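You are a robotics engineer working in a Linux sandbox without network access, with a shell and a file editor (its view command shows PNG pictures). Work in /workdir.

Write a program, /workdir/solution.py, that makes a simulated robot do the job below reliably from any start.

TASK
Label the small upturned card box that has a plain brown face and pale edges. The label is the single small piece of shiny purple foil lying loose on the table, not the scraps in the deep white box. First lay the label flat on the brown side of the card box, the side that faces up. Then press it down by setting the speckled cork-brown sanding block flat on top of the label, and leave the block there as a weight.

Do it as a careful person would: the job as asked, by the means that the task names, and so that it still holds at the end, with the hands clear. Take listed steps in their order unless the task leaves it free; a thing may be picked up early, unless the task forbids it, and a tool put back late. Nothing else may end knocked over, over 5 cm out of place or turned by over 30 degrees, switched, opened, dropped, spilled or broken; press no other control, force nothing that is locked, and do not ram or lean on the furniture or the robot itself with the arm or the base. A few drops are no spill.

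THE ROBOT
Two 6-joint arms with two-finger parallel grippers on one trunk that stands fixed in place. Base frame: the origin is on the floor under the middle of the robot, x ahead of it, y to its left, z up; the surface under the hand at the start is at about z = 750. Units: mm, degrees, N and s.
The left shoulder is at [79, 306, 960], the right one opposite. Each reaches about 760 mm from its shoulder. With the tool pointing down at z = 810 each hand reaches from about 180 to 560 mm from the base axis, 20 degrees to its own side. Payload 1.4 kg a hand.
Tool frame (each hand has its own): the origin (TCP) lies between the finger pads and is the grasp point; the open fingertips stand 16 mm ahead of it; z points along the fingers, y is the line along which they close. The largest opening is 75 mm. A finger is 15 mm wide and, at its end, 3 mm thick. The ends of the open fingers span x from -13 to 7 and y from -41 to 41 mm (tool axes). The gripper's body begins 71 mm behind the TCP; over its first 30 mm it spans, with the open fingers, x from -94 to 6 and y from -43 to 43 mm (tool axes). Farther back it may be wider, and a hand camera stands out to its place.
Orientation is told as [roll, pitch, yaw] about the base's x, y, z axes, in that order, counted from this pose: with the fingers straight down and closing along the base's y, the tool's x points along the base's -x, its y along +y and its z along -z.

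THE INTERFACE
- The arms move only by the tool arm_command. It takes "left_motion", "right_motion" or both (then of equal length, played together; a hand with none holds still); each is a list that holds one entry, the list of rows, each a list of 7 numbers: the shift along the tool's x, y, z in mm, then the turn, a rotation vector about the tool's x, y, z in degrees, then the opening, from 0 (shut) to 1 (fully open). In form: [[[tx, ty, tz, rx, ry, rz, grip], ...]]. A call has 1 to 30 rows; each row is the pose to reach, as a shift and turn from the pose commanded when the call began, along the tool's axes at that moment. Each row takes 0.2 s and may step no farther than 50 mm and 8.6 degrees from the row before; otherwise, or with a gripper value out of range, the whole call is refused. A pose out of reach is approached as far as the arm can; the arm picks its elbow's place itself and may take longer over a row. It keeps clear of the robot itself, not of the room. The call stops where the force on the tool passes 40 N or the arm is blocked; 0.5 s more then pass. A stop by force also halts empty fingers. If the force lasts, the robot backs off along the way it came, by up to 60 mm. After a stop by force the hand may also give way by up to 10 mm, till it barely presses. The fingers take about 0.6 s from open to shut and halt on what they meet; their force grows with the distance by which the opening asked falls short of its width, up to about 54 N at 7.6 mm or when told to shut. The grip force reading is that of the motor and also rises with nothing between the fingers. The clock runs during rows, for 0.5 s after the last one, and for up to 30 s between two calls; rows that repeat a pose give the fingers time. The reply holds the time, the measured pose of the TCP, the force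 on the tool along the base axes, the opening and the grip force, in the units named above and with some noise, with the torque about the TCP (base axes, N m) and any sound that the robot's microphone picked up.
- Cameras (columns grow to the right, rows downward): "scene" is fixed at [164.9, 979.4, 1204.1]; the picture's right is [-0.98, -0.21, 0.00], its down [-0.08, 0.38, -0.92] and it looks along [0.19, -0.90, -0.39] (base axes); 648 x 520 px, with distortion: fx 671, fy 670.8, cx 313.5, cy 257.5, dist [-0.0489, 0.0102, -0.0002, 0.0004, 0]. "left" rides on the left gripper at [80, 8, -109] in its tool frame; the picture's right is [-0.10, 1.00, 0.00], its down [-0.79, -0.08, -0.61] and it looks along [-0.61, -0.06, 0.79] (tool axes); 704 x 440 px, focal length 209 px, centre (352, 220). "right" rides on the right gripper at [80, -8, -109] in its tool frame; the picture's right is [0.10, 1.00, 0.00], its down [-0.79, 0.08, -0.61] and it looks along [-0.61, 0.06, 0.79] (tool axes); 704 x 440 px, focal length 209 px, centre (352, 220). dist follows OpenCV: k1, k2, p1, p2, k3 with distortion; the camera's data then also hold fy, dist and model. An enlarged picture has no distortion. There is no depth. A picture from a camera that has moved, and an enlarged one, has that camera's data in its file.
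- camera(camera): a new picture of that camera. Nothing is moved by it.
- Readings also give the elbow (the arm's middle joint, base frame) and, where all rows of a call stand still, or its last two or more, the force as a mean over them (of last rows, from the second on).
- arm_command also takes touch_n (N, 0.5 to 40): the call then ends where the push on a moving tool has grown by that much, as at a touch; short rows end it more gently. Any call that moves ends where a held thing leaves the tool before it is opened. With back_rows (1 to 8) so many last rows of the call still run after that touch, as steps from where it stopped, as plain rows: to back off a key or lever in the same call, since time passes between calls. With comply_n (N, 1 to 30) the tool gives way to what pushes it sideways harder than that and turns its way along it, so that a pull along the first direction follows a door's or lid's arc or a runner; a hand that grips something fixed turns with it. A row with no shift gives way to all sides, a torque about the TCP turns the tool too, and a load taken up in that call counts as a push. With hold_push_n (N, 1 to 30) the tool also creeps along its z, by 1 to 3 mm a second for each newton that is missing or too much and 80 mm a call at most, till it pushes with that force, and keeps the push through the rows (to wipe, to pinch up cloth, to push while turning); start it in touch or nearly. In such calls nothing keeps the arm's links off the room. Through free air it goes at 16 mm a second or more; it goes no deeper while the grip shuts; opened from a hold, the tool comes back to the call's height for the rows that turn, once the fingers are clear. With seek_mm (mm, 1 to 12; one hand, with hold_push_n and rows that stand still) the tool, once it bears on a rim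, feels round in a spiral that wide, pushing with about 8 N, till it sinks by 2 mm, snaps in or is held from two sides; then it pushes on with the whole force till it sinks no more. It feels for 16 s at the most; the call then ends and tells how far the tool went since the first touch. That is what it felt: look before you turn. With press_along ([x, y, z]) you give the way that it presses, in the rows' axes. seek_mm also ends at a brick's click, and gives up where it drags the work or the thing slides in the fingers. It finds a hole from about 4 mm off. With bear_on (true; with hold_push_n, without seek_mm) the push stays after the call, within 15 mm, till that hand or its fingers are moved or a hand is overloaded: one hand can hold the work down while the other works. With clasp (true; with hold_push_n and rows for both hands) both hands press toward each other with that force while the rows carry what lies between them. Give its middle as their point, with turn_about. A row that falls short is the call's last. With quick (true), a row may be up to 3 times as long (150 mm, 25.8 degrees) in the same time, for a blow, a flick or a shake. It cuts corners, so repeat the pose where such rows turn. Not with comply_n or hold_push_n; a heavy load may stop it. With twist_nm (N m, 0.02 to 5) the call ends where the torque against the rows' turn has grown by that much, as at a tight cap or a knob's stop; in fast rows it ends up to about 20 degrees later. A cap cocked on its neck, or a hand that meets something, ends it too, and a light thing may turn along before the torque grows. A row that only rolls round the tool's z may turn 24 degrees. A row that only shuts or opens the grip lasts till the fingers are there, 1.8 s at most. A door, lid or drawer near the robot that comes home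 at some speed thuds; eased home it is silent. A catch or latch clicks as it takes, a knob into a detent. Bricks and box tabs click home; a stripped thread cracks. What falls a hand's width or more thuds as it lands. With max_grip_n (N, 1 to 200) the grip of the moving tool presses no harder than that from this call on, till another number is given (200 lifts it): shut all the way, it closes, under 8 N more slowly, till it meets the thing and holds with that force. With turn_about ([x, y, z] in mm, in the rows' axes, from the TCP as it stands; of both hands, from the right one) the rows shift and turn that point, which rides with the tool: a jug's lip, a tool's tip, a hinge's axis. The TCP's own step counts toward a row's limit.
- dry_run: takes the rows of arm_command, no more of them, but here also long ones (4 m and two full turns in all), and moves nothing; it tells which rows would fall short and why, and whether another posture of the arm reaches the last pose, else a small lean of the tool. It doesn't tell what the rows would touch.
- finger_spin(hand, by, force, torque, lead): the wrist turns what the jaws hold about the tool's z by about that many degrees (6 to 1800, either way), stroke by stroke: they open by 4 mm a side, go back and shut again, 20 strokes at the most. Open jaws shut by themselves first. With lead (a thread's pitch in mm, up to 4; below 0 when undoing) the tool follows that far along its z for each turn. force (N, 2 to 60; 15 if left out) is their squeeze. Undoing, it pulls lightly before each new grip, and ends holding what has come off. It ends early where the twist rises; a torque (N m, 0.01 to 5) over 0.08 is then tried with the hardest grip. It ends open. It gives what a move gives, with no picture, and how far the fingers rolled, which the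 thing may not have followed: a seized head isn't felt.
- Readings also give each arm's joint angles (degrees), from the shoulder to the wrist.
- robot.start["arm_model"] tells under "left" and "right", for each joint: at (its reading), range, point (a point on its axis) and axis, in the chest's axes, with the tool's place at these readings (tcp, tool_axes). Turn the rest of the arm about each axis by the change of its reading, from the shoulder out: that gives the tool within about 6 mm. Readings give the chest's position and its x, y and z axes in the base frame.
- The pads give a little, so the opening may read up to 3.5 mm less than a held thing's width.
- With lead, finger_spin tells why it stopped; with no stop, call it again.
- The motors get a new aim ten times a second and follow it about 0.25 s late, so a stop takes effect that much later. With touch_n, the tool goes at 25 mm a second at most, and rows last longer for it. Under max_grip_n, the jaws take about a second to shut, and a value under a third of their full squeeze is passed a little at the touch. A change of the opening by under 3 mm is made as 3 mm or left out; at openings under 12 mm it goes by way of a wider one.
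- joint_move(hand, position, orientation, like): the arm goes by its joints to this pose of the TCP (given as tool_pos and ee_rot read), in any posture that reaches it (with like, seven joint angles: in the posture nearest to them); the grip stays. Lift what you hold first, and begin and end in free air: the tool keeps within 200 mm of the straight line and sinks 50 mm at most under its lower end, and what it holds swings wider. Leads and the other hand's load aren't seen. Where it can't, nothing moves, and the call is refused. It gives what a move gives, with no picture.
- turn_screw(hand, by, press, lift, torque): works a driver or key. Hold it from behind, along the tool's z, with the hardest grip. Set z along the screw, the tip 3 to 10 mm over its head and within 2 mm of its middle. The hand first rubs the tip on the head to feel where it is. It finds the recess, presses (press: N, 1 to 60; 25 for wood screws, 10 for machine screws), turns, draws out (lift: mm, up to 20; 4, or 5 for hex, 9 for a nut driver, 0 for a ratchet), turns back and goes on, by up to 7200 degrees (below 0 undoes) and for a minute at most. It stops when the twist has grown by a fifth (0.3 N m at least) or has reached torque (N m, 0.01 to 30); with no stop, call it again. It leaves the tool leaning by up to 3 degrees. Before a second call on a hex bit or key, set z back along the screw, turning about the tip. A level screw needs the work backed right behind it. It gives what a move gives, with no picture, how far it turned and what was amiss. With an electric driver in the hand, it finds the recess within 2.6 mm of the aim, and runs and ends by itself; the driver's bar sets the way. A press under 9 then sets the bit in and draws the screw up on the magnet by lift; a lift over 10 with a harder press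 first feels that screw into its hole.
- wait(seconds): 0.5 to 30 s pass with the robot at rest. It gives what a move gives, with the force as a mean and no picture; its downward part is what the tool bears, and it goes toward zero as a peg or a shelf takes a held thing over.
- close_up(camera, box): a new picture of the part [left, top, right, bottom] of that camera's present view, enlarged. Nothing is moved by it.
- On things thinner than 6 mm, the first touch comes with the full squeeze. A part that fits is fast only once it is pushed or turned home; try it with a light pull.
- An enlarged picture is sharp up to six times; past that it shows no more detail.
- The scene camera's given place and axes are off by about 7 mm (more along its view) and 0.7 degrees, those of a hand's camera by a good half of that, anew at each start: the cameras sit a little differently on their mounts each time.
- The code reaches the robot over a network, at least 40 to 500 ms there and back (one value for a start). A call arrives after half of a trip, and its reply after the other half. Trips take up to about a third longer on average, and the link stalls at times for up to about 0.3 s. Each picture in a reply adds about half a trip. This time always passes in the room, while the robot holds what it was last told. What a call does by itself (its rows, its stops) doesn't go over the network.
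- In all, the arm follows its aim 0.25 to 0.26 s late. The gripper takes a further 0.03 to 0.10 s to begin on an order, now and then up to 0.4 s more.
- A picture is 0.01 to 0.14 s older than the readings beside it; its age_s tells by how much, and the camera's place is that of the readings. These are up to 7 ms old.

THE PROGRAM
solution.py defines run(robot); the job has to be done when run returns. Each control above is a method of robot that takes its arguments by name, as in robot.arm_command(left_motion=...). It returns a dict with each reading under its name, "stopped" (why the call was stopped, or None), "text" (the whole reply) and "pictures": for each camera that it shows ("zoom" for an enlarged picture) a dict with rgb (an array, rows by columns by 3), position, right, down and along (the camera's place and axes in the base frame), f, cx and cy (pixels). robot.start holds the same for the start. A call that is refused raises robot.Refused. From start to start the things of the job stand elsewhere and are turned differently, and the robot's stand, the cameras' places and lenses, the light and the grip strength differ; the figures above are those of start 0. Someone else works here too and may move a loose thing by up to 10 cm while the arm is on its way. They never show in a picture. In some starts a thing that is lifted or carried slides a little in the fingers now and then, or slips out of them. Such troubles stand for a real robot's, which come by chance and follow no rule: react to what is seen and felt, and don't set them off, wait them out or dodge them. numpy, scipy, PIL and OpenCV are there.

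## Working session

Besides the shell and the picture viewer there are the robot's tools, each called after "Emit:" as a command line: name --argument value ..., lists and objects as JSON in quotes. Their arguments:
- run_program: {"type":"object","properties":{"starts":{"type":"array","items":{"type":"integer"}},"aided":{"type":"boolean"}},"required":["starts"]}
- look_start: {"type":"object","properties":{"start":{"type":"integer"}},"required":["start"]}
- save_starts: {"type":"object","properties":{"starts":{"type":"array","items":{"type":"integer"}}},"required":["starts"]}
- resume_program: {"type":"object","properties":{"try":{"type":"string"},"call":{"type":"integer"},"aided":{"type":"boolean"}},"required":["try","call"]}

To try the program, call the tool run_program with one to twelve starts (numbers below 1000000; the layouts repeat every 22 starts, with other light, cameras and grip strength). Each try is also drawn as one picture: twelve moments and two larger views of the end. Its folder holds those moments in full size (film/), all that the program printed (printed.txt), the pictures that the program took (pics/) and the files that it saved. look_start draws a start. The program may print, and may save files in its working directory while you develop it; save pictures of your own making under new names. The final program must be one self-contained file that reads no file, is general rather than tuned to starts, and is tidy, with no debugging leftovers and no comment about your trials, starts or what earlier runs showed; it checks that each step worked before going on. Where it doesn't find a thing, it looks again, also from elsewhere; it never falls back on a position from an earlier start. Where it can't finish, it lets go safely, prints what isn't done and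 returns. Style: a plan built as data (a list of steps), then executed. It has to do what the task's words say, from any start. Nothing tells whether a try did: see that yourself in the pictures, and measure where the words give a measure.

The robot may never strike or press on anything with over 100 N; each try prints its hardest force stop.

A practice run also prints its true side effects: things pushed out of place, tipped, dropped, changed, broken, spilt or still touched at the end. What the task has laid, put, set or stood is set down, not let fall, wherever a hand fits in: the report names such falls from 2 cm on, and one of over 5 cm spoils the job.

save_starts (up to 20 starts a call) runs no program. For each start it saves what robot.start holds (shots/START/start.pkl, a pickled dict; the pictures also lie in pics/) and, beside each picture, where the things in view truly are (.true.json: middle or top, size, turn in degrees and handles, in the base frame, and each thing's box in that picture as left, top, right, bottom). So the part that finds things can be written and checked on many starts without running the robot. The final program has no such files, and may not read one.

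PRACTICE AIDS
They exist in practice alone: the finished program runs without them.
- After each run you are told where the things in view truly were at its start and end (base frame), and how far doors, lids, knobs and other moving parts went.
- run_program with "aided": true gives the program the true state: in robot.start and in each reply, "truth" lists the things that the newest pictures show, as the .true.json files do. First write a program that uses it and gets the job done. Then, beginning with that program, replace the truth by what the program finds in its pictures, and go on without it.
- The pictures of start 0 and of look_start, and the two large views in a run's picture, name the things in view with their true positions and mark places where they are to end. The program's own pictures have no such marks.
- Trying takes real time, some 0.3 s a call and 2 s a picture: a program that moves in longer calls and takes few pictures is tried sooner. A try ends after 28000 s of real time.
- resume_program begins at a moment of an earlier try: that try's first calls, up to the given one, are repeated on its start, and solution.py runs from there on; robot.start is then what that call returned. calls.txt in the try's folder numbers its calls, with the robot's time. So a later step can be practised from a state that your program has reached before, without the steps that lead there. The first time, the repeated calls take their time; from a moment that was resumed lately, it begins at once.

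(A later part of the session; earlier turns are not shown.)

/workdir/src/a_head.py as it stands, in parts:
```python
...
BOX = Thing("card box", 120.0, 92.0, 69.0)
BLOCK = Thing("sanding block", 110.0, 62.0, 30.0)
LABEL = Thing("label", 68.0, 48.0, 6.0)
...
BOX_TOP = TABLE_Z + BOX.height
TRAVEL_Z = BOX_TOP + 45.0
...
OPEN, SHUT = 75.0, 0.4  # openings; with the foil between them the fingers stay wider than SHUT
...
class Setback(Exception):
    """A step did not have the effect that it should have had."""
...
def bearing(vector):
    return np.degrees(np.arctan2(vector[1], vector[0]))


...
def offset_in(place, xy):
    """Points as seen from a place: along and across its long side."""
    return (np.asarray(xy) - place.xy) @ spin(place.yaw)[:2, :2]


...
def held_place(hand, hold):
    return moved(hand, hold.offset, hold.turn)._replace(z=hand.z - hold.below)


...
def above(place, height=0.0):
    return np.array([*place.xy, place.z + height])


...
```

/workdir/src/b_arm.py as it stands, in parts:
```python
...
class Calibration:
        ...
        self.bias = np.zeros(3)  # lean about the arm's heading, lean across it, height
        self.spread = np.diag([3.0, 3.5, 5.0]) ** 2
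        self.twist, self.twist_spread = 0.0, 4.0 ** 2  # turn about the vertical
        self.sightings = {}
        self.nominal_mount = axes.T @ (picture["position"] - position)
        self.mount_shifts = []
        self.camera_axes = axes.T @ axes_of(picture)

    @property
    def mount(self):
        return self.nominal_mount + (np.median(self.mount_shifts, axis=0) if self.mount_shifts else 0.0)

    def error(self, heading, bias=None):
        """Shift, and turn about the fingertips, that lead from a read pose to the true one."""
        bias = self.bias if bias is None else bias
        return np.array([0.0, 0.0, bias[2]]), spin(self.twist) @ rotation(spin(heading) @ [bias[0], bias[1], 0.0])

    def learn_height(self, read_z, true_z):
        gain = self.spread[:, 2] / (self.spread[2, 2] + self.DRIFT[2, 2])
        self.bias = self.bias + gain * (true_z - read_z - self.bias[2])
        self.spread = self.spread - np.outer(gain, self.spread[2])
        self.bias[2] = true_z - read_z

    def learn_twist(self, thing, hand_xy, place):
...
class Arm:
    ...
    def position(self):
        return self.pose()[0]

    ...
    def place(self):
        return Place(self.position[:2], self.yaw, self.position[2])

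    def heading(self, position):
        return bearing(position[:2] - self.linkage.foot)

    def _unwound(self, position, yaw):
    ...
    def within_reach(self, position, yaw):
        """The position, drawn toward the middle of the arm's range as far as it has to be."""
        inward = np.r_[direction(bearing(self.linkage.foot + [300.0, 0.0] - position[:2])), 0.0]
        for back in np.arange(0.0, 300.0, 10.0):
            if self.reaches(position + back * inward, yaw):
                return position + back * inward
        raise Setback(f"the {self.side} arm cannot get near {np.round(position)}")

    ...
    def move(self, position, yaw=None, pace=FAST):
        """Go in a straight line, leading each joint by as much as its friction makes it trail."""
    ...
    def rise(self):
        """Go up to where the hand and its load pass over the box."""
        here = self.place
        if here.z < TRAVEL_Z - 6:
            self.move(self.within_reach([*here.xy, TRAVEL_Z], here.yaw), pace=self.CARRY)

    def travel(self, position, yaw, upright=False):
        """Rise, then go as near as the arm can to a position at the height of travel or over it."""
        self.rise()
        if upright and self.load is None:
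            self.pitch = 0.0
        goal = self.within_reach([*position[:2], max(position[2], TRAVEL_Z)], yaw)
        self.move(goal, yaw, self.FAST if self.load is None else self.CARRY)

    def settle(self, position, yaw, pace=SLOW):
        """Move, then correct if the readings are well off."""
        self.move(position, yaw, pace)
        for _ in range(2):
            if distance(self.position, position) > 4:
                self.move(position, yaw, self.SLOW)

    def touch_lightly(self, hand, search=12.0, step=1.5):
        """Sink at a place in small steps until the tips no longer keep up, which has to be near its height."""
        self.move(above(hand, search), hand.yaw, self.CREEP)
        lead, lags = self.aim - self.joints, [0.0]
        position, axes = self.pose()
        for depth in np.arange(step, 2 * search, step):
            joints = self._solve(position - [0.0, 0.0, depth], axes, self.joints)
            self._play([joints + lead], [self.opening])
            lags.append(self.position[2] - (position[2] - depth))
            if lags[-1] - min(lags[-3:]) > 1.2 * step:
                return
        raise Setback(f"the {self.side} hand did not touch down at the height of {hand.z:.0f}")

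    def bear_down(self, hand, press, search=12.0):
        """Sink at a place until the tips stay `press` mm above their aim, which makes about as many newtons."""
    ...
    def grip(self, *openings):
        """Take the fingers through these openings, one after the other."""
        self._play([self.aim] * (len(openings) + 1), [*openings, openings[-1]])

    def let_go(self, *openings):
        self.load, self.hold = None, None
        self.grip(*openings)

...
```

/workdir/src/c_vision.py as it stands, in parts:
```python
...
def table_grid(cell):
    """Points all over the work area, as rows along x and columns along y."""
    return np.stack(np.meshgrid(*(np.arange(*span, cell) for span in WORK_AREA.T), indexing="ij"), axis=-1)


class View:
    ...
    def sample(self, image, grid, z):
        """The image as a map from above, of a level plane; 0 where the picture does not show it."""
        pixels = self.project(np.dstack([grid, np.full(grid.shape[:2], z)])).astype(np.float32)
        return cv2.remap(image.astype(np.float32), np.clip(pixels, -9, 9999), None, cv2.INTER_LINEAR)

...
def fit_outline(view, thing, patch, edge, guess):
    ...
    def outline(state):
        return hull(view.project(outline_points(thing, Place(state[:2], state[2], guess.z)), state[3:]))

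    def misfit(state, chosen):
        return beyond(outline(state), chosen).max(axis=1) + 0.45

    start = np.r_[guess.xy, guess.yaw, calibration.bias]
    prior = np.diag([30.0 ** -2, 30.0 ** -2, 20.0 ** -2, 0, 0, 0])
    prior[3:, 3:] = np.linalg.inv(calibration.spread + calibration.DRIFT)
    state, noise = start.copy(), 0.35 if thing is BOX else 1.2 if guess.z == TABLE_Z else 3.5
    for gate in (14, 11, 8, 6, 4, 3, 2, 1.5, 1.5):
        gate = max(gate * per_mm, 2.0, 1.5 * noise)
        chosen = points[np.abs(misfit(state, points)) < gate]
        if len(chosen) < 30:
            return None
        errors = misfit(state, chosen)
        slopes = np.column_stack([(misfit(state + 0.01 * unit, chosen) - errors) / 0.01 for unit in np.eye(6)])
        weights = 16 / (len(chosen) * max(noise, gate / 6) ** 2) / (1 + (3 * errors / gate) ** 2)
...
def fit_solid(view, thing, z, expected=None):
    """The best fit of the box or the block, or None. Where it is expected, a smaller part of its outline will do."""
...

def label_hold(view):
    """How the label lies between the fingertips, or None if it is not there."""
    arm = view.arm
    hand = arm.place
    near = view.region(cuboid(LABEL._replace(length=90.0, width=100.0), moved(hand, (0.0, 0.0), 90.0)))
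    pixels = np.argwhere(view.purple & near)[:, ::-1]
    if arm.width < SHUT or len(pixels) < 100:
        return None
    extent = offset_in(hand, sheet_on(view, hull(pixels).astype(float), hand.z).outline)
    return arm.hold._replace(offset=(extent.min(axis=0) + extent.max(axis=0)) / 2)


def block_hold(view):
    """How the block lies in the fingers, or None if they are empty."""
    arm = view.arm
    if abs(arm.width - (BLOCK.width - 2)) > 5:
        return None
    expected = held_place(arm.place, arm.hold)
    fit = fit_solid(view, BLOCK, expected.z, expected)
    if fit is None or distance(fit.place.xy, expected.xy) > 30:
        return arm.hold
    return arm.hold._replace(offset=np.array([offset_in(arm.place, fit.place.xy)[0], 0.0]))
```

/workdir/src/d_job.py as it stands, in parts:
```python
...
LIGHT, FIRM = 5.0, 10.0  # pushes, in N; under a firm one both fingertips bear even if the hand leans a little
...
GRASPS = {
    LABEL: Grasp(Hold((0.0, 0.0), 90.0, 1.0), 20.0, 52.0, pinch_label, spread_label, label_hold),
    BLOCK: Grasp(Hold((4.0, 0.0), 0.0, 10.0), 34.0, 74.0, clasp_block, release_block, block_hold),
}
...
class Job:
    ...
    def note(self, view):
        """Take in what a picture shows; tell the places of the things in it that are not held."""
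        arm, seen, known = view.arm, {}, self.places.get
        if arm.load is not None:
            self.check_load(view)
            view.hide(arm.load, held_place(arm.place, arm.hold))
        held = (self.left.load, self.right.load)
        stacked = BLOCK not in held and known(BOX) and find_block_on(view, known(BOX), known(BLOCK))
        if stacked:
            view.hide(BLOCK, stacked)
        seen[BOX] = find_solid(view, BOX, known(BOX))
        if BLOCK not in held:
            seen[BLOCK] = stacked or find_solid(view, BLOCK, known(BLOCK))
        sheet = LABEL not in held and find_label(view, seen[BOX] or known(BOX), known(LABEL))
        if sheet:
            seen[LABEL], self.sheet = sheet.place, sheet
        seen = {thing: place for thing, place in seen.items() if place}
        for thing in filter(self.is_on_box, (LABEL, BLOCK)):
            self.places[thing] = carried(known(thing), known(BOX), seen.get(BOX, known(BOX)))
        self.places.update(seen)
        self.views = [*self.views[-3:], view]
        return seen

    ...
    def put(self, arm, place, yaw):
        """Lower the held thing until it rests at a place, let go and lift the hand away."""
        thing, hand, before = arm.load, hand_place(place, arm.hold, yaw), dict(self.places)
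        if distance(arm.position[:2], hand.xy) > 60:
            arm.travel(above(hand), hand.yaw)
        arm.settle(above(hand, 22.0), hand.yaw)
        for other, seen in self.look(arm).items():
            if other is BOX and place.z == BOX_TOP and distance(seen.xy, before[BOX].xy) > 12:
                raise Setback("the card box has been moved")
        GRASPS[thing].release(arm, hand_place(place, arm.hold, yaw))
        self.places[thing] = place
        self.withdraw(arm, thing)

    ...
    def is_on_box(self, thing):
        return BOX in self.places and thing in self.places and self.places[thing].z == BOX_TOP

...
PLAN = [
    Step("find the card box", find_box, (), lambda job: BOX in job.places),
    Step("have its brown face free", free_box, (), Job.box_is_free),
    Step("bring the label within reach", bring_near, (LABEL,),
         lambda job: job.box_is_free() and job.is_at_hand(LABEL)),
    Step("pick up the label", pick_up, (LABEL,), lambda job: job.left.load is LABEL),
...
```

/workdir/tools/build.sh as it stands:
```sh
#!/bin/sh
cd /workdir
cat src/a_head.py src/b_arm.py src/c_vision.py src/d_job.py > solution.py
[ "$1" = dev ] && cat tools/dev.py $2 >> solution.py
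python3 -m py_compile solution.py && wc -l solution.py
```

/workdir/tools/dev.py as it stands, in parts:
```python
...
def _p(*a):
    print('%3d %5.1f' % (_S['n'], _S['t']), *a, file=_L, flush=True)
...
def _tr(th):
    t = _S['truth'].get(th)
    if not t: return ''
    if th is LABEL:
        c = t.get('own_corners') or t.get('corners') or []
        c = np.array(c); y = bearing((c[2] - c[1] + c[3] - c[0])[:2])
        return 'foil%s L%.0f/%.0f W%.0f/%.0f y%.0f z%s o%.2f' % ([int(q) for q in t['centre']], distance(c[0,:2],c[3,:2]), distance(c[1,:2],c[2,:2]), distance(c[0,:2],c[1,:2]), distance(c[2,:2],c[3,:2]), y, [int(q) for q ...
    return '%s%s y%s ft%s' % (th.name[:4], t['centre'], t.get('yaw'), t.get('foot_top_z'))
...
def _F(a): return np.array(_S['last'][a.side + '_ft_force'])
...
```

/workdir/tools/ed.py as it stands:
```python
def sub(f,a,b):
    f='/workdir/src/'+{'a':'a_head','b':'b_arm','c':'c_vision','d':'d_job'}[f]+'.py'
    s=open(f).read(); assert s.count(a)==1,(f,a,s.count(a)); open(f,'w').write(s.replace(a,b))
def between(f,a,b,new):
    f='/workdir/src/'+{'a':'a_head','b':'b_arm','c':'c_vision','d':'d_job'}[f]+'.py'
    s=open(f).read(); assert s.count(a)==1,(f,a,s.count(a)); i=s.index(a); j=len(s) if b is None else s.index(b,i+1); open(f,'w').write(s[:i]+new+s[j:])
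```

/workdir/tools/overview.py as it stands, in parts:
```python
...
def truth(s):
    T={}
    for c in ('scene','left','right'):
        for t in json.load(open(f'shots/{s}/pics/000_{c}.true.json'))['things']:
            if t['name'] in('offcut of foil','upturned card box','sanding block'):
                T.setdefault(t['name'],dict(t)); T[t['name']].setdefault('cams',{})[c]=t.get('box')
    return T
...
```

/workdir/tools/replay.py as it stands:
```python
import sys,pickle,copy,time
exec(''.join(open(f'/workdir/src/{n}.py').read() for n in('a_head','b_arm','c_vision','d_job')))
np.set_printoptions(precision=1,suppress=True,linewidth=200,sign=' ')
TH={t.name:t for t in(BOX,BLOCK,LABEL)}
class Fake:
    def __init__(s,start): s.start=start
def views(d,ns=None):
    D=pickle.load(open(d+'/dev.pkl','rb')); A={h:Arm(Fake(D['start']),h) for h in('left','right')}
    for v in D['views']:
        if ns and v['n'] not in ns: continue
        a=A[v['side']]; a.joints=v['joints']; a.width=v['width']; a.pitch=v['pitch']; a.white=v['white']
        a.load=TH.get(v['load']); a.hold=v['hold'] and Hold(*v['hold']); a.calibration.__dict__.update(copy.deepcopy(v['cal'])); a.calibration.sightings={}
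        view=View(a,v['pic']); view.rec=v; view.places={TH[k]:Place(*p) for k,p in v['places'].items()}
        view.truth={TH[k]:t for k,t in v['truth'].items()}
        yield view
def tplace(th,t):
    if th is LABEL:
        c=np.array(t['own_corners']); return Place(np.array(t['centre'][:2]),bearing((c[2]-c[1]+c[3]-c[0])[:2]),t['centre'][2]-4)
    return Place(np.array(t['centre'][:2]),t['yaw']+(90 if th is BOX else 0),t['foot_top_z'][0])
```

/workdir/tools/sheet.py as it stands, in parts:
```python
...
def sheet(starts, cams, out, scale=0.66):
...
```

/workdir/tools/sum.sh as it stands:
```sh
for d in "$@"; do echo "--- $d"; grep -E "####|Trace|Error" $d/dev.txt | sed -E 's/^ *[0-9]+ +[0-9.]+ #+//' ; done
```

View /workdir/view/a.png

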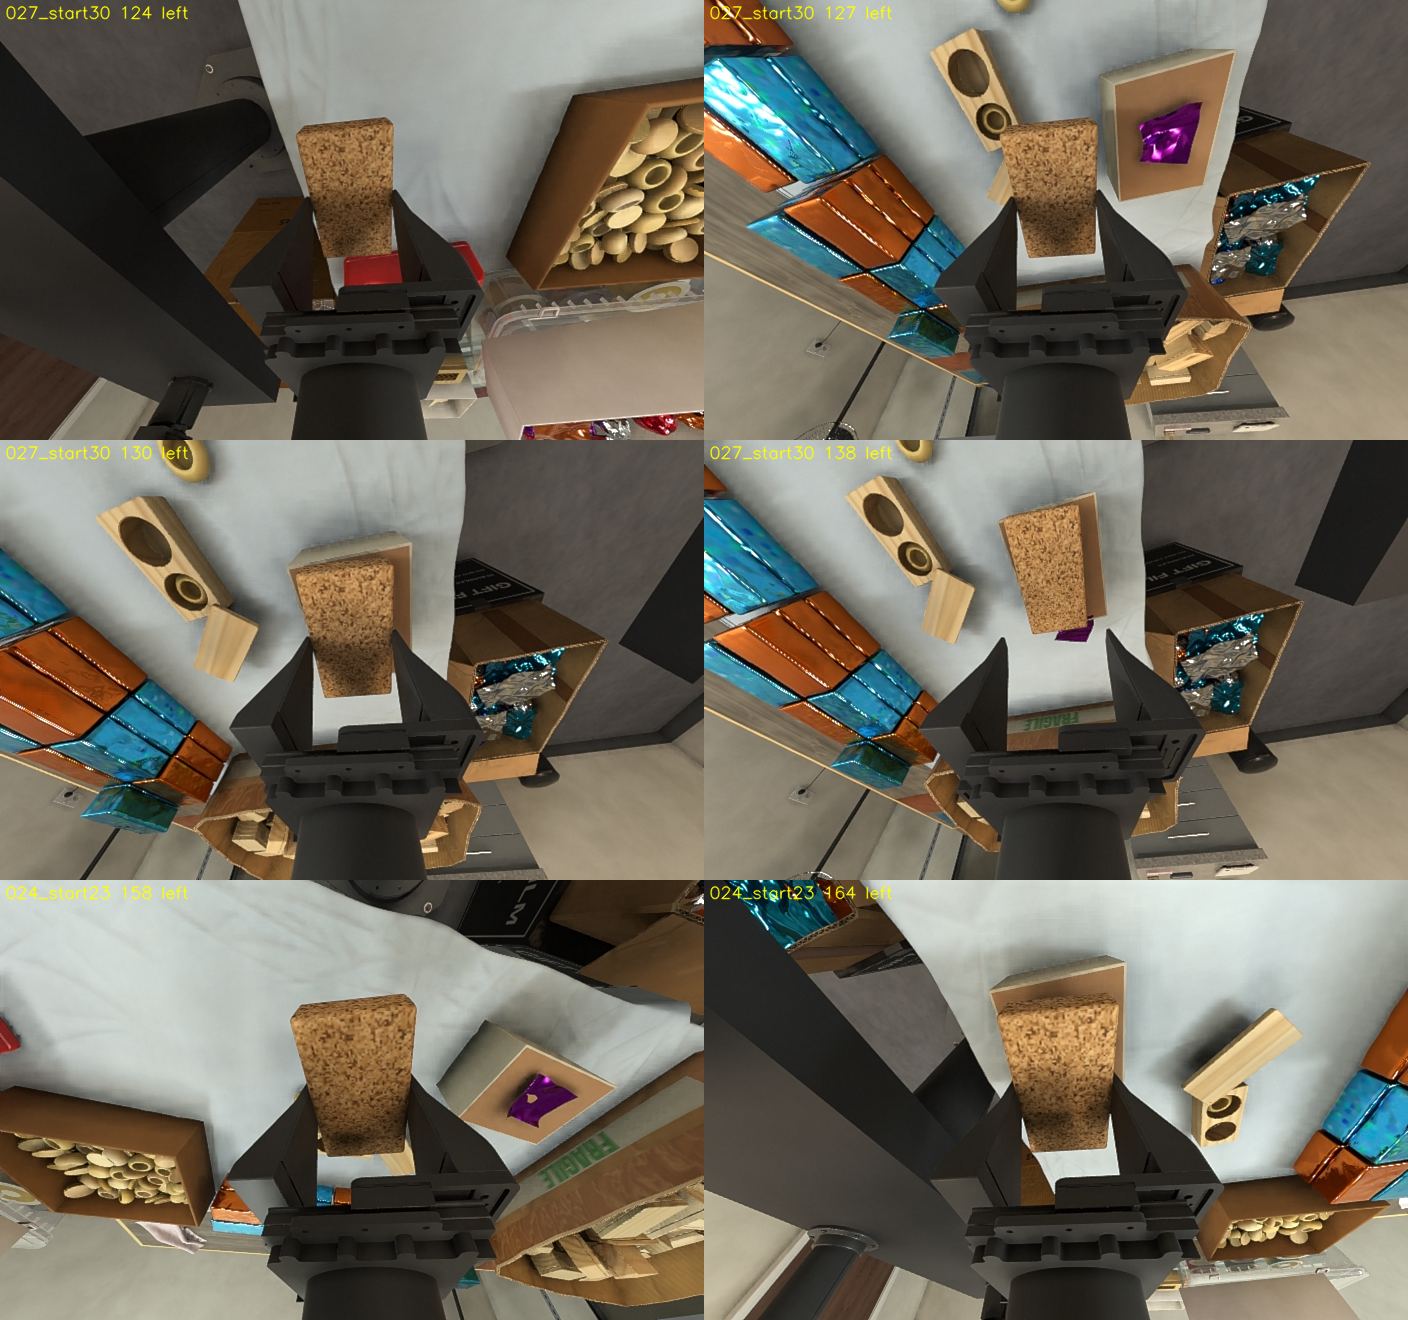

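```bash
cd /workdir; PYTHONPATH=tools python3 - <<'E'
from ed import *
sub('c','''    prior[3:, 3:] = np.linalg.inv(calibration.spread + calibration.DRIFT)
''','''    play = np.diag([3.0, 3.0, 15.0]) ** 2 if thing is view.arm.load else calibration.DRIFT  # a held thing may slide
    prior[3:, 3:] = np.linalg.inv(calibration.spread + play)
''')
E
cat > tools/held.py <<'E'
exec(open('tools/replay.py').read())
import glob
for d in sorted(glob.glob('runs/02[3-7]_*')):
    for v in views(d):
        a=v.arm
        if a.load is not BLOCK: continue
        t=v.truth[BLOCK]; e=held_place(a.place,a.hold)
        f=fit_solid(v,BLOCK,e.z,e)
        tb=a.position[2]-(t['centre'][2]-15)
        print(d[5:],v.rec['n'],a.side[0],'below %.1f true %.1f'%(a.hold.below,tb), 'NONE' if f is None else 'fit %.1f err %.1f sup %.2f doubt %.2f off %s lean %s'%(a.hold.below+f.bias[2]-a.calibration.bias[2],a.hold.below+f.bias[2]-a.calibration.bias[2]-tb,f.support,f.doubt,offset_in(a.place,f.place.xy),(f.bias-a.calibration.bias)[:2]), 'tilt',t['foot_top_z'][1]-t['foot_top_z'][0]-30)
E
python3 tools/held.py | cut -c1-150
```

```text
023_start22 89 l below 8.9 true 9.8 fit 8.6 err -1.2 sup 0.87 doubt 0.03 off [ 7.3 -0.5] lean [ 0.1  0.2] tilt 1.0
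023_start22 92 l below 8.9 true 6.2 fit 9.6 err 3.4 sup 0.80 doubt 0.10 off [ 6.5 -0.8] lean [-0.5  0.3] tilt 3.0
023_start22 95 l below 8.9 true 6.2 fit 7.9 err 1.7 sup 0.83 doubt 0.08 off [ 4.4  0.6] lean [-0.1  0.7] tilt 3.0
023_start26 66 l below 9.3 true 10.7 fit 9.5 err -1.2 sup 0.89 doubt 0.02 off [ 2.  -0.6] lean [ 0.2 -0.3] tilt 1.0
023_start26 69 l below 9.3 true 9.5 fit 8.0 err -1.6 sup 0.91 doubt 0.01 off [ 1.4 -0.5] lean [-0.7  0.4] tilt 6.0
023_start26 72 l below 9.3 true 8.7 fit 8.2 err -0.4 sup 0.91 doubt 0.01 off [ 1.2  0.3] lean [-0.3  0.2] tilt 5.0
023_start36 66 l below 8.2 true 9.2 fit 8.5 err -0.7 sup 0.88 doubt 0.04 off [ 4.8 -0.3] lean [ 0.  -0.1] tilt 0.0
023_start36 68 l below 8.2 true 11.1 fit 12.5 err 1.3 sup 1.00 doubt 0.00 off [ 4.9 -0. ] lean [-0.4  0.9] tilt 6.0
023_start36 71 l below 8.2 true 9.8 fit 9.2 err -0.6 sup 0.97 doubt 0.01 off [ 1.7 -1. ] lean [-0.3  1. ] tilt 5.0
024_start23 97 r below 7.5 true 8.0 fit 7.6 err -0.4 sup 0.89 doubt 0.05 off [ 3.   0.8] lean [ 1.2  0.3] tilt 1.0
024_start23 98 r below 7.5 true 7.1 fit 7.7 err 0.5 sup 0.88 doubt 0.06 off [ 3.   0.6] lean [ 1.1  0.2] tilt 1.0
024_start23 101 r below 7.5 true 10.0 fit 7.4 err -2.6 sup 0.98 doubt 0.01 off [ 2.5  0.6] lean [ 0.6  0.3] tilt 2.0
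024_start23 144 l below 9.9 true 111.8 fit 10.5 err -101.4 sup 0.71 doubt 0.22 off [ 173.2 -191.1] lean [-0.3  0.5] tilt 0.0
024_start23 158 l below 10.2 true 11.9 fit 11.9 err 0.0 sup 0.96 doubt 0.02 off [ 4.8 -0.5] lean [-0.1 -0.2] tilt 1.0
024_start23 161 l below 10.2 true 13.9 fit 15.9 err 2.0 sup 0.98 doubt 0.02 off [ 4.8 -0.2] lean [-1.  -0.4] tilt 1.0
024_start23 164 l below 10.2 true 11.3 fit 14.6 err 3.3 sup 0.98 doubt 0.02 off [ 2.3 -0.3] lean [-0.5 -0.4] tilt 1.0
024_start24 43 r below 7.8 true 8.3 fit 7.3 err -0.9 sup 0.94 doubt 0.03 off [ 6.   0.4] lean [ 0.1 -0.7] tilt 1.0
024_start24 44 r below 7.8 true 8.3 fit 7.3 err -0.9 sup 0.94 doubt 0.02 off [ 6.   0.5] lean [ 0.1 -0.7] tilt 1.0
024_start24 47 r below 7.8 true 14.5 fit 11.7 err -2.8 sup 0.99 doubt 0.00 off [ 5.5  0.6] lean [ 0.2  0.3] tilt 3.0
024_start24 72 l below 8.0 true 8.7 fit 8.8 err 0.1 sup 0.97 doubt 0.00 off [ 5.8  0.4] lean [ 0.2 -0. ] tilt 1.0
024_start24 74 l below 8.0 true 6.7 fit 7.6 err 0.9 sup 0.83 doubt 0.10 off [ 5.4 -0.1] lean [ 0.5 -0.5] tilt 2.0
024_start24 77 l below 8.0 true 3.1 fit 6.7 err 3.6 sup 0.90 doubt 0.06 off [ 2.7  0.5] lean [ 0.1 -0.2] tilt 3.0
024_start27 41 l below 8.3 true 7.9 fit 7.4 err -0.5 sup 0.95 doubt 0.00 off [ 8.6 -0.2] lean [-0.2  0.4] tilt 0.0
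024_start27 43 l below 8.3 true 4.1 fit 7.4 err 3.3 sup 1.00 doubt 0.00 off [ 8.4 -0.2] lean [ 0.1  0.3] tilt 3.0
024_start27 46 l below 8.3 true 1.7 fit 5.5 err 3.8 sup 0.89 doubt 0.09 off [ 5.4  0.2] lean [ 0.2  0.1] tilt 3.0
024_start28 68 l below 7.2 true 7.5 fit 6.3 err -1.2 sup 0.89 doubt 0.11 off [ 6.1 -0.3] lean [-0.4  0.9] tilt 0.0
024_start28 70 l below 7.2 true 4.3 fit 6.5 err 2.2 sup 0.96 doubt 0.04 off [ 6.1 -0.4] lean [-0.1  0.7] tilt 1.0
024_start28 73 l below 7.2 true 2.7 fit 5.9 err 3.2 sup 1.00 doubt 0.00 off [ 3.7  0.1] lean [ 0.3  0.6] tilt 3.0
024_start29 104 l below 6.9 true 7.6 fit 9.4 err 1.9 sup 0.78 doubt 0.21 off [ 8.4 -0.4] lean [ 0.   0.1] tilt 1.0
024_start29 106 l below 6.9 true 6.7 fit 8.9 err 2.2 sup 0.95 doubt 0.01 off [ 8.3 -0.3] lean [-0.1  0.6] tilt 3.0
024_start29 109 l below 6.9 true 6.3 fit 5.4 err -1.0 sup 0.94 doubt 0.03 off [ 4.6  0.1] lean [-0.1  0.6] tilt 3.0
025_start31 58 l below 10.9 true 12.2 fit 10.4 err -1.8 sup 0.89 doubt 0.03 off [ 5.2 -0.5] lean [ 0.1  0.5] tilt 1.0
025_start31 60 l below 10.9 true 8.9 fit 10.5 err 1.7 sup 0.76 doubt 0.11 off [ 4.9 -0.4] lean [ 0.  -0.5] tilt 3.0
025_start31 63 l below 10.9 true 6.8 fit 9.0 err 2.2 sup 0.93 doubt 0.02 off [ 3.   0.8] lean [-0.5 -0.3] tilt 3.0
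025_start32 96 l below 8.5 true 8.8 fit 7.8 err -1.0 sup 0.97 doubt 0.05 off [ 5.5 -0.5] lean [ 0.1  0.2] tilt 0.0
025_start32 98 l below 8.5 true 6.6 fit 7.7 err 1.1 sup 0.96 doubt 0.04 off [ 5.5 -0.3] lean [-0.1  0. ] tilt 1.0
025_start32 101 l below 8.5 true 3.8 fit 6.6 err 2.8 sup 0.98 doubt 0.01 off [ 3.5 -0. ] lean [-0.3 -0.3] tilt 0.0
025_start33 74 r below 8.0 true 10.3 fit 10.4 err 0.0 sup 0.88 doubt 0.08 off [ 2.2  0.5] lean [ 1.9 -0. ] tilt 8.0
025_start33 75 r below 8.0 true 10.3 fit 10.4 err 0.1 sup 0.88 doubt 0.08 off [ 2.2  0.5] lean [ 1.8 -0.1] tilt 8.0
025_start33 78 r below 8.0 true 12.5 fit 9.5 err -3.1 sup 0.98 doubt 0.01 off [ 1.6  0.4] lean [ 1.4  1.2] tilt 9.0
025_start33 99 l below 6.4 true 6.8 fit 6.7 err -0.1 sup 0.95 doubt 0.04 off [ 7.6  0.1] lean [ 0.1  0.1] tilt 0.0
025_start33 101 l below 6.4 true 8.0 fit 8.7 err 0.7 sup 0.97 doubt 0.06 off [ 7.1 -0.7] lean [-0.9 -0.3] tilt 2.0
025_start33 104 l below 6.4 true 5.9 fit 7.1 err 1.2 sup 0.92 doubt 0.06 off [ 4.7  0.6] lean [-0.2 -0.6] tilt 2.0
025_start35 127 r below 9.0 true 8.9 fit 8.3 err -0.6 sup 0.94 doubt 0.00 off [ 6.6  0.4] lean [ 0.  -0.4] tilt 1.0
025_start35 128 r below 9.0 true 9.0 fit 8.2 err -0.8 sup 0.96 doubt 0.00 off [ 6.6  0.3] lean [ 0.  -0.4] tilt 1.0
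025_start35 131 r below 9.0 true 11.0 fit 10.3 err -0.7 sup 0.97 doubt 0.02 off [ 14.1   0.5] lean [-1.8 -1.2] tilt 1.0
025_start35 157 l below 6.3 true 8.1 fit 7.1 err -1.0 sup 0.98 doubt 0.01 off [ 7.8 -0.2] lean [ 0.6 -0. ] tilt 0.0
025_start35 159 l below 6.3 true 1.7 fit 6.2 err 4.5 sup 0.94 doubt 0.05 off [ 7.3  0. ] lean [-1.1 -0.7] tilt 6.0
025_start35 162 l below 6.3 true 2.5 fit 5.2 err 2.8 sup 0.86 doubt 0.07 off [ 6.6 -0.7] lean [-1.2 -0.9] tilt 5.0
027_start25 113 r below 9.7 true 10.8 fit 9.4 err -1.4 sup 0.93 doubt 0.05 off [ 3.8  0.7] lean [-0.   0.1] tilt 1.0
027_start25 114 r below 9.7 true 10.9 fit 9.4 err -1.5 sup 0.93 doubt 0.05 off [ 3.8  0.6] lean [-0.   0.2] tilt 1.0
027_start25 117 r below 9.7 true 18.9 fit 15.1 err -3.8 sup 0.99 doubt 0.00 off [ 3.5  0.5] lean [ 0.6  0.6] tilt 4.0
027_start25 138 l below 7.4 true 7.9 fit 7.0 err -0.9 sup 0.96 doubt 0.02 off [ 6.2 -0.5] lean [ 0.   0.7] tilt 1.0
027_start25 140 l below 7.4 true 11.7 fit 11.9 err 0.2 sup 0.77 doubt 0.01 off [ 6.1 -0.3] lean [ 0.2  0.3] tilt 0.0
027_start25 143 l below 7.4 true 8.5 fit 10.2 err 1.7 sup 0.94 doubt 0.02 off [ 3.6  0.4] lean [ 0.4  0.6] tilt 1.0
027_start30 124 l below 9.3 true 32.8 fit 31.2 err -1.6 sup 1.00 doubt 0.00 off [ 6.7 -0.6] lean [ 0.3  0.4] tilt 0.0
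027_start30 127 l below 9.3 true 34.0 fit 30.4 err -3.6 sup 0.95 doubt 0.03 off [ 6.6 -0.5] lean [ 0.3 -0.3] tilt 10.0
027_start30 130 l below 9.3 true 30.4 fit 26.5 err -3.9 sup 0.93 doubt 0.00 off [ 3.1  1.3] lean [ 0.5 -0. ] tilt 7.0
027_start35 116 l below 10.1 true 11.0 fit 9.6 err -1.4 sup 0.81 doubt 0.02 off [ 5.  -0.8] lean [ 0.5  0. ] tilt 1.0
027_start35 119 l below 10.1 true 13.1 fit 16.8 err 3.7 sup 0.99 doubt 0.01 off [ 5.  -0.1] lean [-0.9  1.2] tilt 8.0
027_start35 122 l below 10.1 true 13.1 fit 13.6 err 0.5 sup 0.97 doubt 0.00 off [ 1.4 -0.5] lean [-0.1  0.3] tilt 6.0
027_start37 103 l below 7.2 true 8.1 fit 9.8 err 1.7 sup 0.82 doubt 0.07 off [ 1.3 -1.1] lean [ 0.6  0.5] tilt 4.0
027_start37 106 l below 7.2 true 9.5 fit 14.2 err 4.7 sup 0.88 doubt 0.03 off [ 0.9 -0.5] lean [-1.   1.1] tilt 12.0
027_start37 109 l below 7.2 true 9.7 fit 9.6 err -0.1 sup 0.92 doubt 0.01 off [-2.3  0.1] lean [-0.4  0.5] tilt 12.0
027_start38 82 r below 8.9 true 9.7 fit 8.1 err -1.6 sup 0.81 doubt 0.15 off [ 5.7  0.3] lean [ 0.1  0.1] tilt 0.0
027_start38 83 r below 8.9 true 9.9 fit 8.1 err -1.7 sup 0.81 doubt 0.15 off [ 5.7  0.3] lean [ 0.1  0.1] tilt 1.0
027_start38 86 r below 8.9 true 10.4 fit 7.3 err -3.1 sup 0.95 doubt 0.02 off [ 5.3  0.6] lean [ 0.2  0. ] tilt 0.0
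027_start38 107 l below 8.9 true 9.8 fit 9.7 err -0.1 sup 0.96 doubt 0.00 off [ 6.4 -0.1] lean [ 0.6 -0.3] tilt 0.0
027_start38 109 l below 8.9 true 6.4 fit 6.4 err 0.0 sup 0.77 doubt 0.21 off [ 5.5 -1.6] lean [-0.   0.3] tilt 3.0
027_start38 112 l below 8.9 true 7.4 fit 8.3 err 0.9 sup 0.90 doubt 0.00 off [ 3.3  0.3] lean [ 0.3 -0.2] tilt 3.0
027_start39 114 l below 6.8 true 7.6 fit 6.6 err -1.0 sup 0.97 doubt 0.03 off [ 7.5 -0.8] lean [ 0.5  0.5] tilt 0.0
027_start39 117 l below 6.8 true 6.4 fit 9.6 err 3.2 sup 0.98 doubt 0.00 off [ 6.4  0.2] lean [ 0.1 -0.6] tilt 3.0
027_start39 122 l below 6.8 true 7.8 fit 9.4 err 1.6 sup 0.97 doubt 0.01 off [ 5.8 -0.6] lean [ 0.4 -1.1] tilt 1.0
```

```bash
cd /workdir; PYTHONPATH=tools python3 - <<'E'
from ed import *
sub('c','''    return arm.hold._replace(offset=np.array([offset_in(arm.place, fit.place.xy)[0], 0.0]))
''','''    slid = fit.bias[2] - arm.calibration.bias[2]
    return arm.hold._replace(offset=(offset_in(arm.place, fit.place.xy)[0], 0.0), below=arm.hold.below + slid)
''')
sub('c','''def label_hold(view):''','''def foil_beside(view, block, cell=2.0):
    """The place of the foil that shows round the block on the box, or None if there is next to none."""
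    grid = table_grid(cell)
    foil = grid[(view.sample(view.purple, grid, BOX_TOP) > 0.5) & (np.linalg.norm(grid - block.xy, axis=-1) < 130)]
    return block._replace(xy=foil.mean(axis=0)) if len(foil) * cell ** 2 > 0.2 * LABEL.length * LABEL.width else None


def label_hold(view):''')
sub('d','''            seen[LABEL], self.sheet = sheet.place, sheet
''','''            seen[LABEL], self.sheet = sheet.place, sheet
        elif stacked and self.is_on_box(LABEL):
            seen[LABEL] = foil_beside(view, stacked)
''')
sub('b','''    def heading(self, position):
        return bearing(position[:2] - self.linkage.foot)
''','''    @property
    def travel_z(self):
        """Height at which the hand and its load pass over the box and what lies on it."""
        return TRAVEL_Z + (0.0 if self.load is None else self.hold.below)

    def heading(self, position):
        return bearing(position[:2] - self.linkage.foot)
''')
sub('b','''        """Go up to where the hand and its load pass over the box."""
        here = self.place
        if here.z < TRAVEL_Z - 6:
            self.move(self.within_reach([*here.xy, TRAVEL_Z], here.yaw), pace=self.CARRY)
''','''        here = self.place
        if here.z < self.travel_z - 6:
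            self.move(self.within_reach([*here.xy, self.travel_z], here.yaw), pace=self.CARRY)
''')
sub('b','max(position[2], TRAVEL_Z)], yaw)','max(position[2], self.travel_z)], yaw)')
sub('b','search=12.0, step=1.5','search=14.0, step=1.5')
sub('d','arm.settle(above(hand, 22.0), hand.yaw)','arm.settle(above(hand, 30.0), hand.yaw)')
E
cat > tools/foil.py <<'E'
exec(open('tools/replay.py').read())
import glob
for d in sorted(glob.glob('runs/02[4-7]_*')):
    for v in views(d):
        if v.arm.load or BOX not in v.places or BLOCK not in v.places or v.places[BLOCK].z<800: continue
        b=v.places[BLOCK]; g=table_grid(2.0)
        n=((v.sample(v.purple,g,BOX_TOP)>0.5)&(np.linalg.norm(g-b.xy,axis=-1)<130)).sum()*4/68/48
        print(d[5:],v.rec['n'],'%.2f'%n,foil_beside(v,b))
E
python3 tools/foil.py
cat > tools/x1.py <<'E'

# experiment: pinch variants with close-ups
PRESS,SPREAD=10.0,28.0
_Z=[]
def _zoom(arm,tag,box=(272,130,432,250)):
    im=arm.robot.close_up(camera=arm.side,box=list(box))['pictures']['zoom']['rgb']
    im=cv2.resize(np.ascontiguousarray(im[...,::-1]),(440,330)); im=(255*(im/255.)**0.7).astype(np.uint8); cv2.putText(im,tag,(5,18),0,0.55,(0,255,255),1,cv2.LINE_AA); _Z.append(im)
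    z=_Z+[im*0]*(-len(_Z)%4); cv2.imwrite('zooms.png',np.vstack([np.hstack(z[i:i+4]) for i in range(0,len(z),4)]))
def pinch_label(job, arm, hand):
    arm.grip(SPREAD)
    arm.bear_down(hand, press=PRESS); _zoom(arm,'pressed')
    for w in (21,14,7,0):
        arm.grip(w); _zoom(arm,'w%d'%w); _p('#### w%.1f'%arm.width, _F(arm), _tr(LABEL))
    job.label_smoothed = False
    if arm.width < 0.4:
        raise Setback("the fingertips slid over the label")
def spread_label(arm, hand):
    arm.bear_down(hand, LIGHT); _zoom(arm,'down')
    arm.let_go(6.0, 12.0); _zoom(arm,'w12')
    arm.bear_down(hand, FIRM)
    for w in (20,28,36):
        arm.grip(w); _zoom(arm,'w%d'%w); _p('#### w%.1f'%arm.width, _F(arm), _tr(LABEL))
    arm.move(above(hand,14)); arm.grip(OPEN); _zoom(arm,'after',(272,100,432,220))
GRASPS[LABEL]=GRASPS[LABEL]._replace(take=pinch_label,release=spread_label)
PLAN[:]=PLAN[:5]
MOST_SETBACKS=0
E
sh tools/build.sh dev tools/x1.py
```

```text
024_start23 177 0.00 None
024_start24 95 0.00 None
024_start27 66 0.00 None
024_start28 90 0.00 None
024_start29 124 0.00 None
025_start31 81 0.00 None
025_start32 119 0.00 None
025_start33 115 0.00 None
025_start35 177 0.00 None
027_start25 158 0.00 None
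027_start30 138 0.22 Place(xy=array([ 446.2,  414.1]), yaw=82.08781433105469, z=819.0)
027_start35 131 0.00 None
027_start37 118 0.00 None
027_start38 127 0.00 None
027_start39 136 0.00 None
1266 solution.py
```

Emit:
run_program --starts '[30]' --aided true

```text
start 30: the program ran to its end; ended at 23 s after 14 calls; force stops 0; side effects: foil piece is still touched; picture: runs/028_start30/film.png
truly, at the start (base frame, mm): offcut of foil middle [425.0, 205.0, 754.0], its own corners [[383.0, 211.0, 761.0], [406.0, 169.0, 754.0], [467.0, 200.0, 756.0], [442.0, 241.0, 760.0]], 100% lying open; upturned card box middle [437.0, 332.0, 784.0], turned -3.0 degrees; sanding block middle [432.0, 104.0, 765.0], turned 85.0 degrees; free end of the tape middle [383.0, -178.0, 828.0], slid to 0.0 (shut 0.0, open 45.0); wooden box middle [419.0, 630.0, 846.0], turned 159.0 degrees; swivel lid middle [598.0, 343.0, 780.0], turned to 128.7 degrees (shut 0.0, open 135.0); swivel lid middle [423.0, 646.0, 851.0], turned to -0.0 degrees (shut 0.0, open 135.0); tape roll middle [467.0, -176.0, 808.0], turned to 0.0 degrees (shut 0.0, open 360.0); red tape dispenser middle [455.0, -176.0, 798.0], turned -89.0 degrees; swivel lid middle [356.0, 662.0, 810.0], turned to -0.0 degrees (shut 0.0, open 135.0); wooden pot middle [598.0, 278.0, 761.0], turned -80.0 degrees; wooden box middle [600.0, 255.0, 763.0], turned -86.0 degrees; wooden pot middle [540.0, 188.0, 758.0], turned -50.0 degrees; wooden box middle [357.0, 678.0, 809.0], turned 169.0 degrees; wooden box middle [460.0, 677.0, 823.0], turned -70.0 degrees; swivel lid middle [547.0, 656.0, 866.0], turned to -0.0 degrees (shut 0.0, open 135.0)
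truly, at the end (base frame, mm): offcut of foil middle [428.0, 208.0, 753.0], its own corners [[386.0, 212.0, 755.0], [411.0, 175.0, 762.0], [468.0, 202.0, 759.0], [444.0, 242.0, 763.0]], 100% lying open; upturned card box middle [437.0, 332.0, 784.0], turned -3.0 degrees; sanding block middle [432.0, 104.0, 765.0], turned 85.0 degrees; wooden pot middle [540.0, 188.0, 758.0], turned -50.0 degrees; wooden box middle [600.0, 255.0, 763.0], turned -86.0 degrees; wooden pot middle [598.0, 278.0, 761.0], turned -80.0 degrees; swivel lid middle [598.0, 343.0, 780.0], turned to 128.7 degrees (shut 0.0, open 135.0); free end of the tape middle [383.0, -178.0, 828.0], slid to 0.0 (shut 0.0, open 45.0); red gift box lid middle [436.0, -366.0, 783.0], turned -93.0 degrees; small patterned box middle [432.0, -247.0, 758.0], turned -92.0 degrees; tape roll middle [467.0, -176.0, 808.0], turned to 0.0 degrees (shut 0.0, open 360.0); red tape dispenser middle [455.0, -176.0, 798.0], turned -89.0 degrees; wrapped parcel middle [783.0, 220.0, 767.0], turned -90.0 degrees; wrapped parcel middle [786.0, 220.0, 801.0], turned -90.0 degrees; wrapped parcel middle [780.0, 115.0, 767.0], turned -90.0 degrees; wrapped parcel middle [783.0, 114.0, 801.0], turned -91.0 degrees
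truly, parts that move: free end of the tape slides from 0 (shut) to 45 (open) mm: 0 at the start, 0 to 0 on the way, 0 at the end; swivel lid turns from 0 (shut) to 135 (open) degrees: 128.7 at the start, 128.7 to 128.7 on the way, 128.7 at the end; swivel lid turns from 0 (shut) to 135 (open) degrees: -0 at the start, -0 to -0 on the way, -0 at the end; tape roll turns from 0 (shut) to 360 (open) degrees: 0 at the start, 0 to 0 on the way, 0 at the end; swivel lid turns from 0 (shut) to 135 (open) degrees: -0 at the start, -0 to -0 on the way, -0 at the end; swivel lid turns from 0 (shut) to 135 (open) degrees: -0 at the start, -0 to -0 on the way, -0 at the end; swivel lid turns from 0 (shut) to 135 (open) degrees: 128.7 at the start, 128.7 to 128.7 on the way, 128.7 at the end
Traceback (most recent call last):
  File "solution.py", line 1236, in run
    try: _run(_Robot(robot))
         ~~~~^^^^^^^^^^^^^^^
  File "solution.py", line 1150, in run
    if not succeeds(robot, PLAN[index].name, carry_out, PLAN[index], job):
           ~~~~~~~~^^^^^^^^^^^^^^^^^^^^^^^^^^^^^^^^^^^^^^^^^^^^^^^^^^^^^^
  File "solution.py", line 1133, in succeeds
    action(*arguments)
    ~~~~~~^^^^^^^^^^^^
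  File "solution.py", line 1141, in carry_out
    step.action(job, *step.arguments)
    ~~~~~~~~~~~^^^^^^^^^^^^^^^^^^^^^^
  File "solution.py", line 1228, in act
    s.action(job, *a)
    ~~~~~~~~^^^^^^^^^
  File "solution.py", line 1075, in pick_up
    job.pick(job.left, thing)
    ~~~~~~~~^^^^^^^^^^^^^^^^^
  File "solution.py", line 944, in pick
    grasp.take(self, arm, hand_place(place, grasp.hold, arm.yaw))
    ~~~~~~~~~~^^^^^^^^^^^^^^^^^^^^^^^^^^^^^^^^^^^^^^^^^^^^^^^^^^^
  File "solution.py", line 1253, in pinch_label
    arm.grip(w); _zoom(arm,'w%d'%w); _p('#### w%.1f'%arm.width, _F(arm), _tr(LABEL))
                                                                ~~^^^^^
  File "solution.py", line 1198, in _F
    def _F(a): return np.array(_S['last'][a.side + '_ft_force'])
                               ~~~~~~~~~~^^^^^^^^^^^^^^^^^^^^^^
KeyError: 'left_ft_force'
```

```bash
cd /workdir; sh tools/sum.sh runs/028_* | cut -c1-200 | uniq; ls runs/028_start30
```

```text
--- runs/028_start30
!!!!! pick up the label KeyError('left_ft_force') foil[428, 208, 753] L65/63 W45/47 y26 z[0, 7, 4, 8] o1.00
 14  23.0 Traceback (most recent call last):
    arm.grip(w); _zoom(arm,'w%d'%w); _p('#### w%.1f'%arm.width, _F(arm), _tr(LABEL))
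KeyError: 'left_ft_force'
 END t23 foil[428, 208, 753] L65/63 W45/47 y26 z[0, 7, 4, 8] o1.00 card[437.0, 332.0, 784.0] y-3.0 ft[750.0, 819.0] sand[432.0, 104.0, 765.0] y85.0 ft[750.0, 780.0]
calls.txt
dev.pkl
dev.txt
film
film.png
pics
printed.txt
solution.py
zooms.png
```

View /workdir/runs/028_start30/zooms.png

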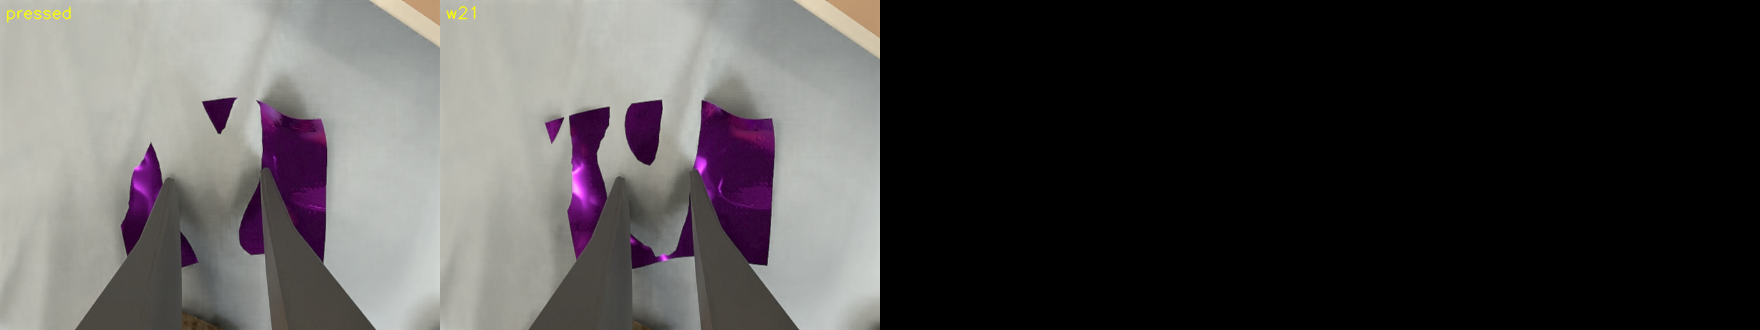

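```bash
cd /workdir; PYTHONPATH=tools python3 - <<'E'
from ed import *
sub('c','> 0.2 * LABEL.length * LABEL.width else None','> 0.1 * LABEL.length * LABEL.width else None')
E
sed -i "s/_p('#### w%.1f'%arm.width, _F(arm), _tr(LABEL))/_p('#### w%.1f'%arm.width, _tr(LABEL))/" tools/x1.py; sh tools/build.sh dev tools/x1.py
```

```text
1266 solution.py
```

Emit:
run_program --starts '[30]' --aided true

```text
start 30: the program ran to its end; ended at 37 s after 24 calls; force stops 0; side effects: none; picture: runs/029_start30/film.png
truly, at the start (base frame, mm): offcut of foil middle [425.0, 205.0, 754.0], its own corners [[383.0, 211.0, 761.0], [406.0, 169.0, 754.0], [467.0, 200.0, 756.0], [442.0, 241.0, 760.0]], 100% lying open; upturned card box middle [437.0, 332.0, 784.0], turned -3.0 degrees; sanding block middle [432.0, 104.0, 765.0], turned 85.0 degrees; free end of the tape middle [383.0, -178.0, 828.0], slid to 0.0 (shut 0.0, open 45.0); wooden box middle [419.0, 630.0, 846.0], turned 159.0 degrees; swivel lid middle [598.0, 343.0, 780.0], turned to 128.7 degrees (shut 0.0, open 135.0); swivel lid middle [423.0, 646.0, 851.0], turned to -0.0 degrees (shut 0.0, open 135.0); tape roll middle [467.0, -176.0, 808.0], turned to 0.0 degrees (shut 0.0, open 360.0); red tape dispenser middle [455.0, -176.0, 798.0], turned -89.0 degrees; swivel lid middle [356.0, 662.0, 810.0], turned to -0.0 degrees (shut 0.0, open 135.0); wooden pot middle [598.0, 278.0, 761.0], turned -80.0 degrees; wooden box middle [600.0, 255.0, 763.0], turned -86.0 degrees; wooden pot middle [540.0, 188.0, 758.0], turned -50.0 degrees; wooden box middle [357.0, 678.0, 809.0], turned 169.0 degrees; wooden box middle [460.0, 677.0, 823.0], turned -70.0 degrees; swivel lid middle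 [547.0, 656.0, 866.0], turned to -0.0 degrees (shut 0.0, open 135.0)
truly, at the end (base frame, mm): offcut of foil middle [430.0, 210.0, 754.0], its own corners [[389.0, 215.0, 753.0], [414.0, 177.0, 760.0], [468.0, 202.0, 762.0], [449.0, 244.0, 761.0]], 100% lying open; upturned card box middle [437.0, 332.0, 784.0], turned -3.0 degrees; sanding block middle [432.0, 104.0, 765.0], turned 85.0 degrees; free end of the tape middle [383.0, -178.0, 828.0], slid to 0.0 (shut 0.0, open 45.0); red gift box lid middle [436.0, -366.0, 783.0], turned -93.0 degrees; small patterned box middle [432.0, -247.0, 758.0], turned -92.0 degrees; tape roll middle [467.0, -176.0, 808.0], turned to 0.0 degrees (shut 0.0, open 360.0); red tape dispenser middle [455.0, -176.0, 798.0], turned -89.0 degrees; lattice lid middle [465.0, -569.0, 784.0], turned to -0.0 degrees (shut 0.0, open 100.0); lattice incense box middle [465.0, -568.0, 765.0], turned -5.0 degrees; wooden pot middle [540.0, 188.0, 758.0], turned -50.0 degrees; swivel lid middle [598.0, 343.0, 780.0], turned to 128.7 degrees (shut 0.0, open 135.0); wooden pot middle [598.0, 278.0, 761.0], turned -80.0 degrees; wooden box middle [600.0, 255.0, 763.0], turned -86.0 degrees; ribbon reel middle [633.0, -268.0, 774.0], turned -90.0 degrees; ribbon reel middle [638.0, -361.0, 774.0], turned -70.0 degrees
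truly, parts that move: free end of the tape slides from 0 (shut) to 45 (open) mm: 0 at the start, 0 to 0 on the way, 0 at the end; swivel lid turns from 0 (shut) to 135 (open) degrees: 128.7 at the start, 128.7 to 128.7 on the way, 128.7 at the end; swivel lid turns from 0 (shut) to 135 (open) degrees: -0 at the start, -0 to -0 on the way, -0 at the end; tape roll turns from 0 (shut) to 360 (open) degrees: 0 at the start, 0 to 0 on the way, 0 at the end; swivel lid turns from 0 (shut) to 135 (open) degrees: -0 at the start, -0 to -0 on the way, -0 at the end; swivel lid turns from 0 (shut) to 135 (open) degrees: -0 at the start, -0 to -0 on the way, -0 at the end; swivel lid turns from 0 (shut) to 135 (open) degrees: 128.7 at the start, 128.7 to 128.7 on the way, 128.7 at the end; lattice lid turns from 0 (shut) to 100 (open) degrees: -0 at the start, -0 to -0 on the way, -0 at the end
pick up the label: the fingertips slid over the label
Not done: pick up the label; lay the label on the box
```

```bash
cd /workdir; sh tools/sum.sh runs/029_* | cut -c1-200 | uniq
```

```text
--- runs/029_start30
 w20.8 foil[426, 207, 753] L65/65 W48/48 y29 z[0, 9, 8, 13] o1.00
 w14.3 foil[429, 208, 753] L66/63 W47/46 y27 z[0, 12, 10, 12] o1.00
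 w5.9 foil[431, 209, 753] L67/61 W46/46 y26 z[0, 10, 9, 10] o1.00
 w0.0 foil[432, 210, 754] L68/60 W44/47 y26 z[0, 7, 7, 7] o1.00
!!!!! pick up the label Setback('the fingertips slid over the label') foil[432, 210, 754] L68/60 W44/47 y26 z[0, 7, 7, 7] o1.00
 END t37 foil[430, 210, 754] L67/60 W45/46 y25 z[0, 7, 9, 8] o1.00 card[437.0, 332.0, 784.0] y-3.0 ft[750.0, 819.0] sand[432.0, 104.0, 765.0] y85.0 ft[750.0, 780.0]
```

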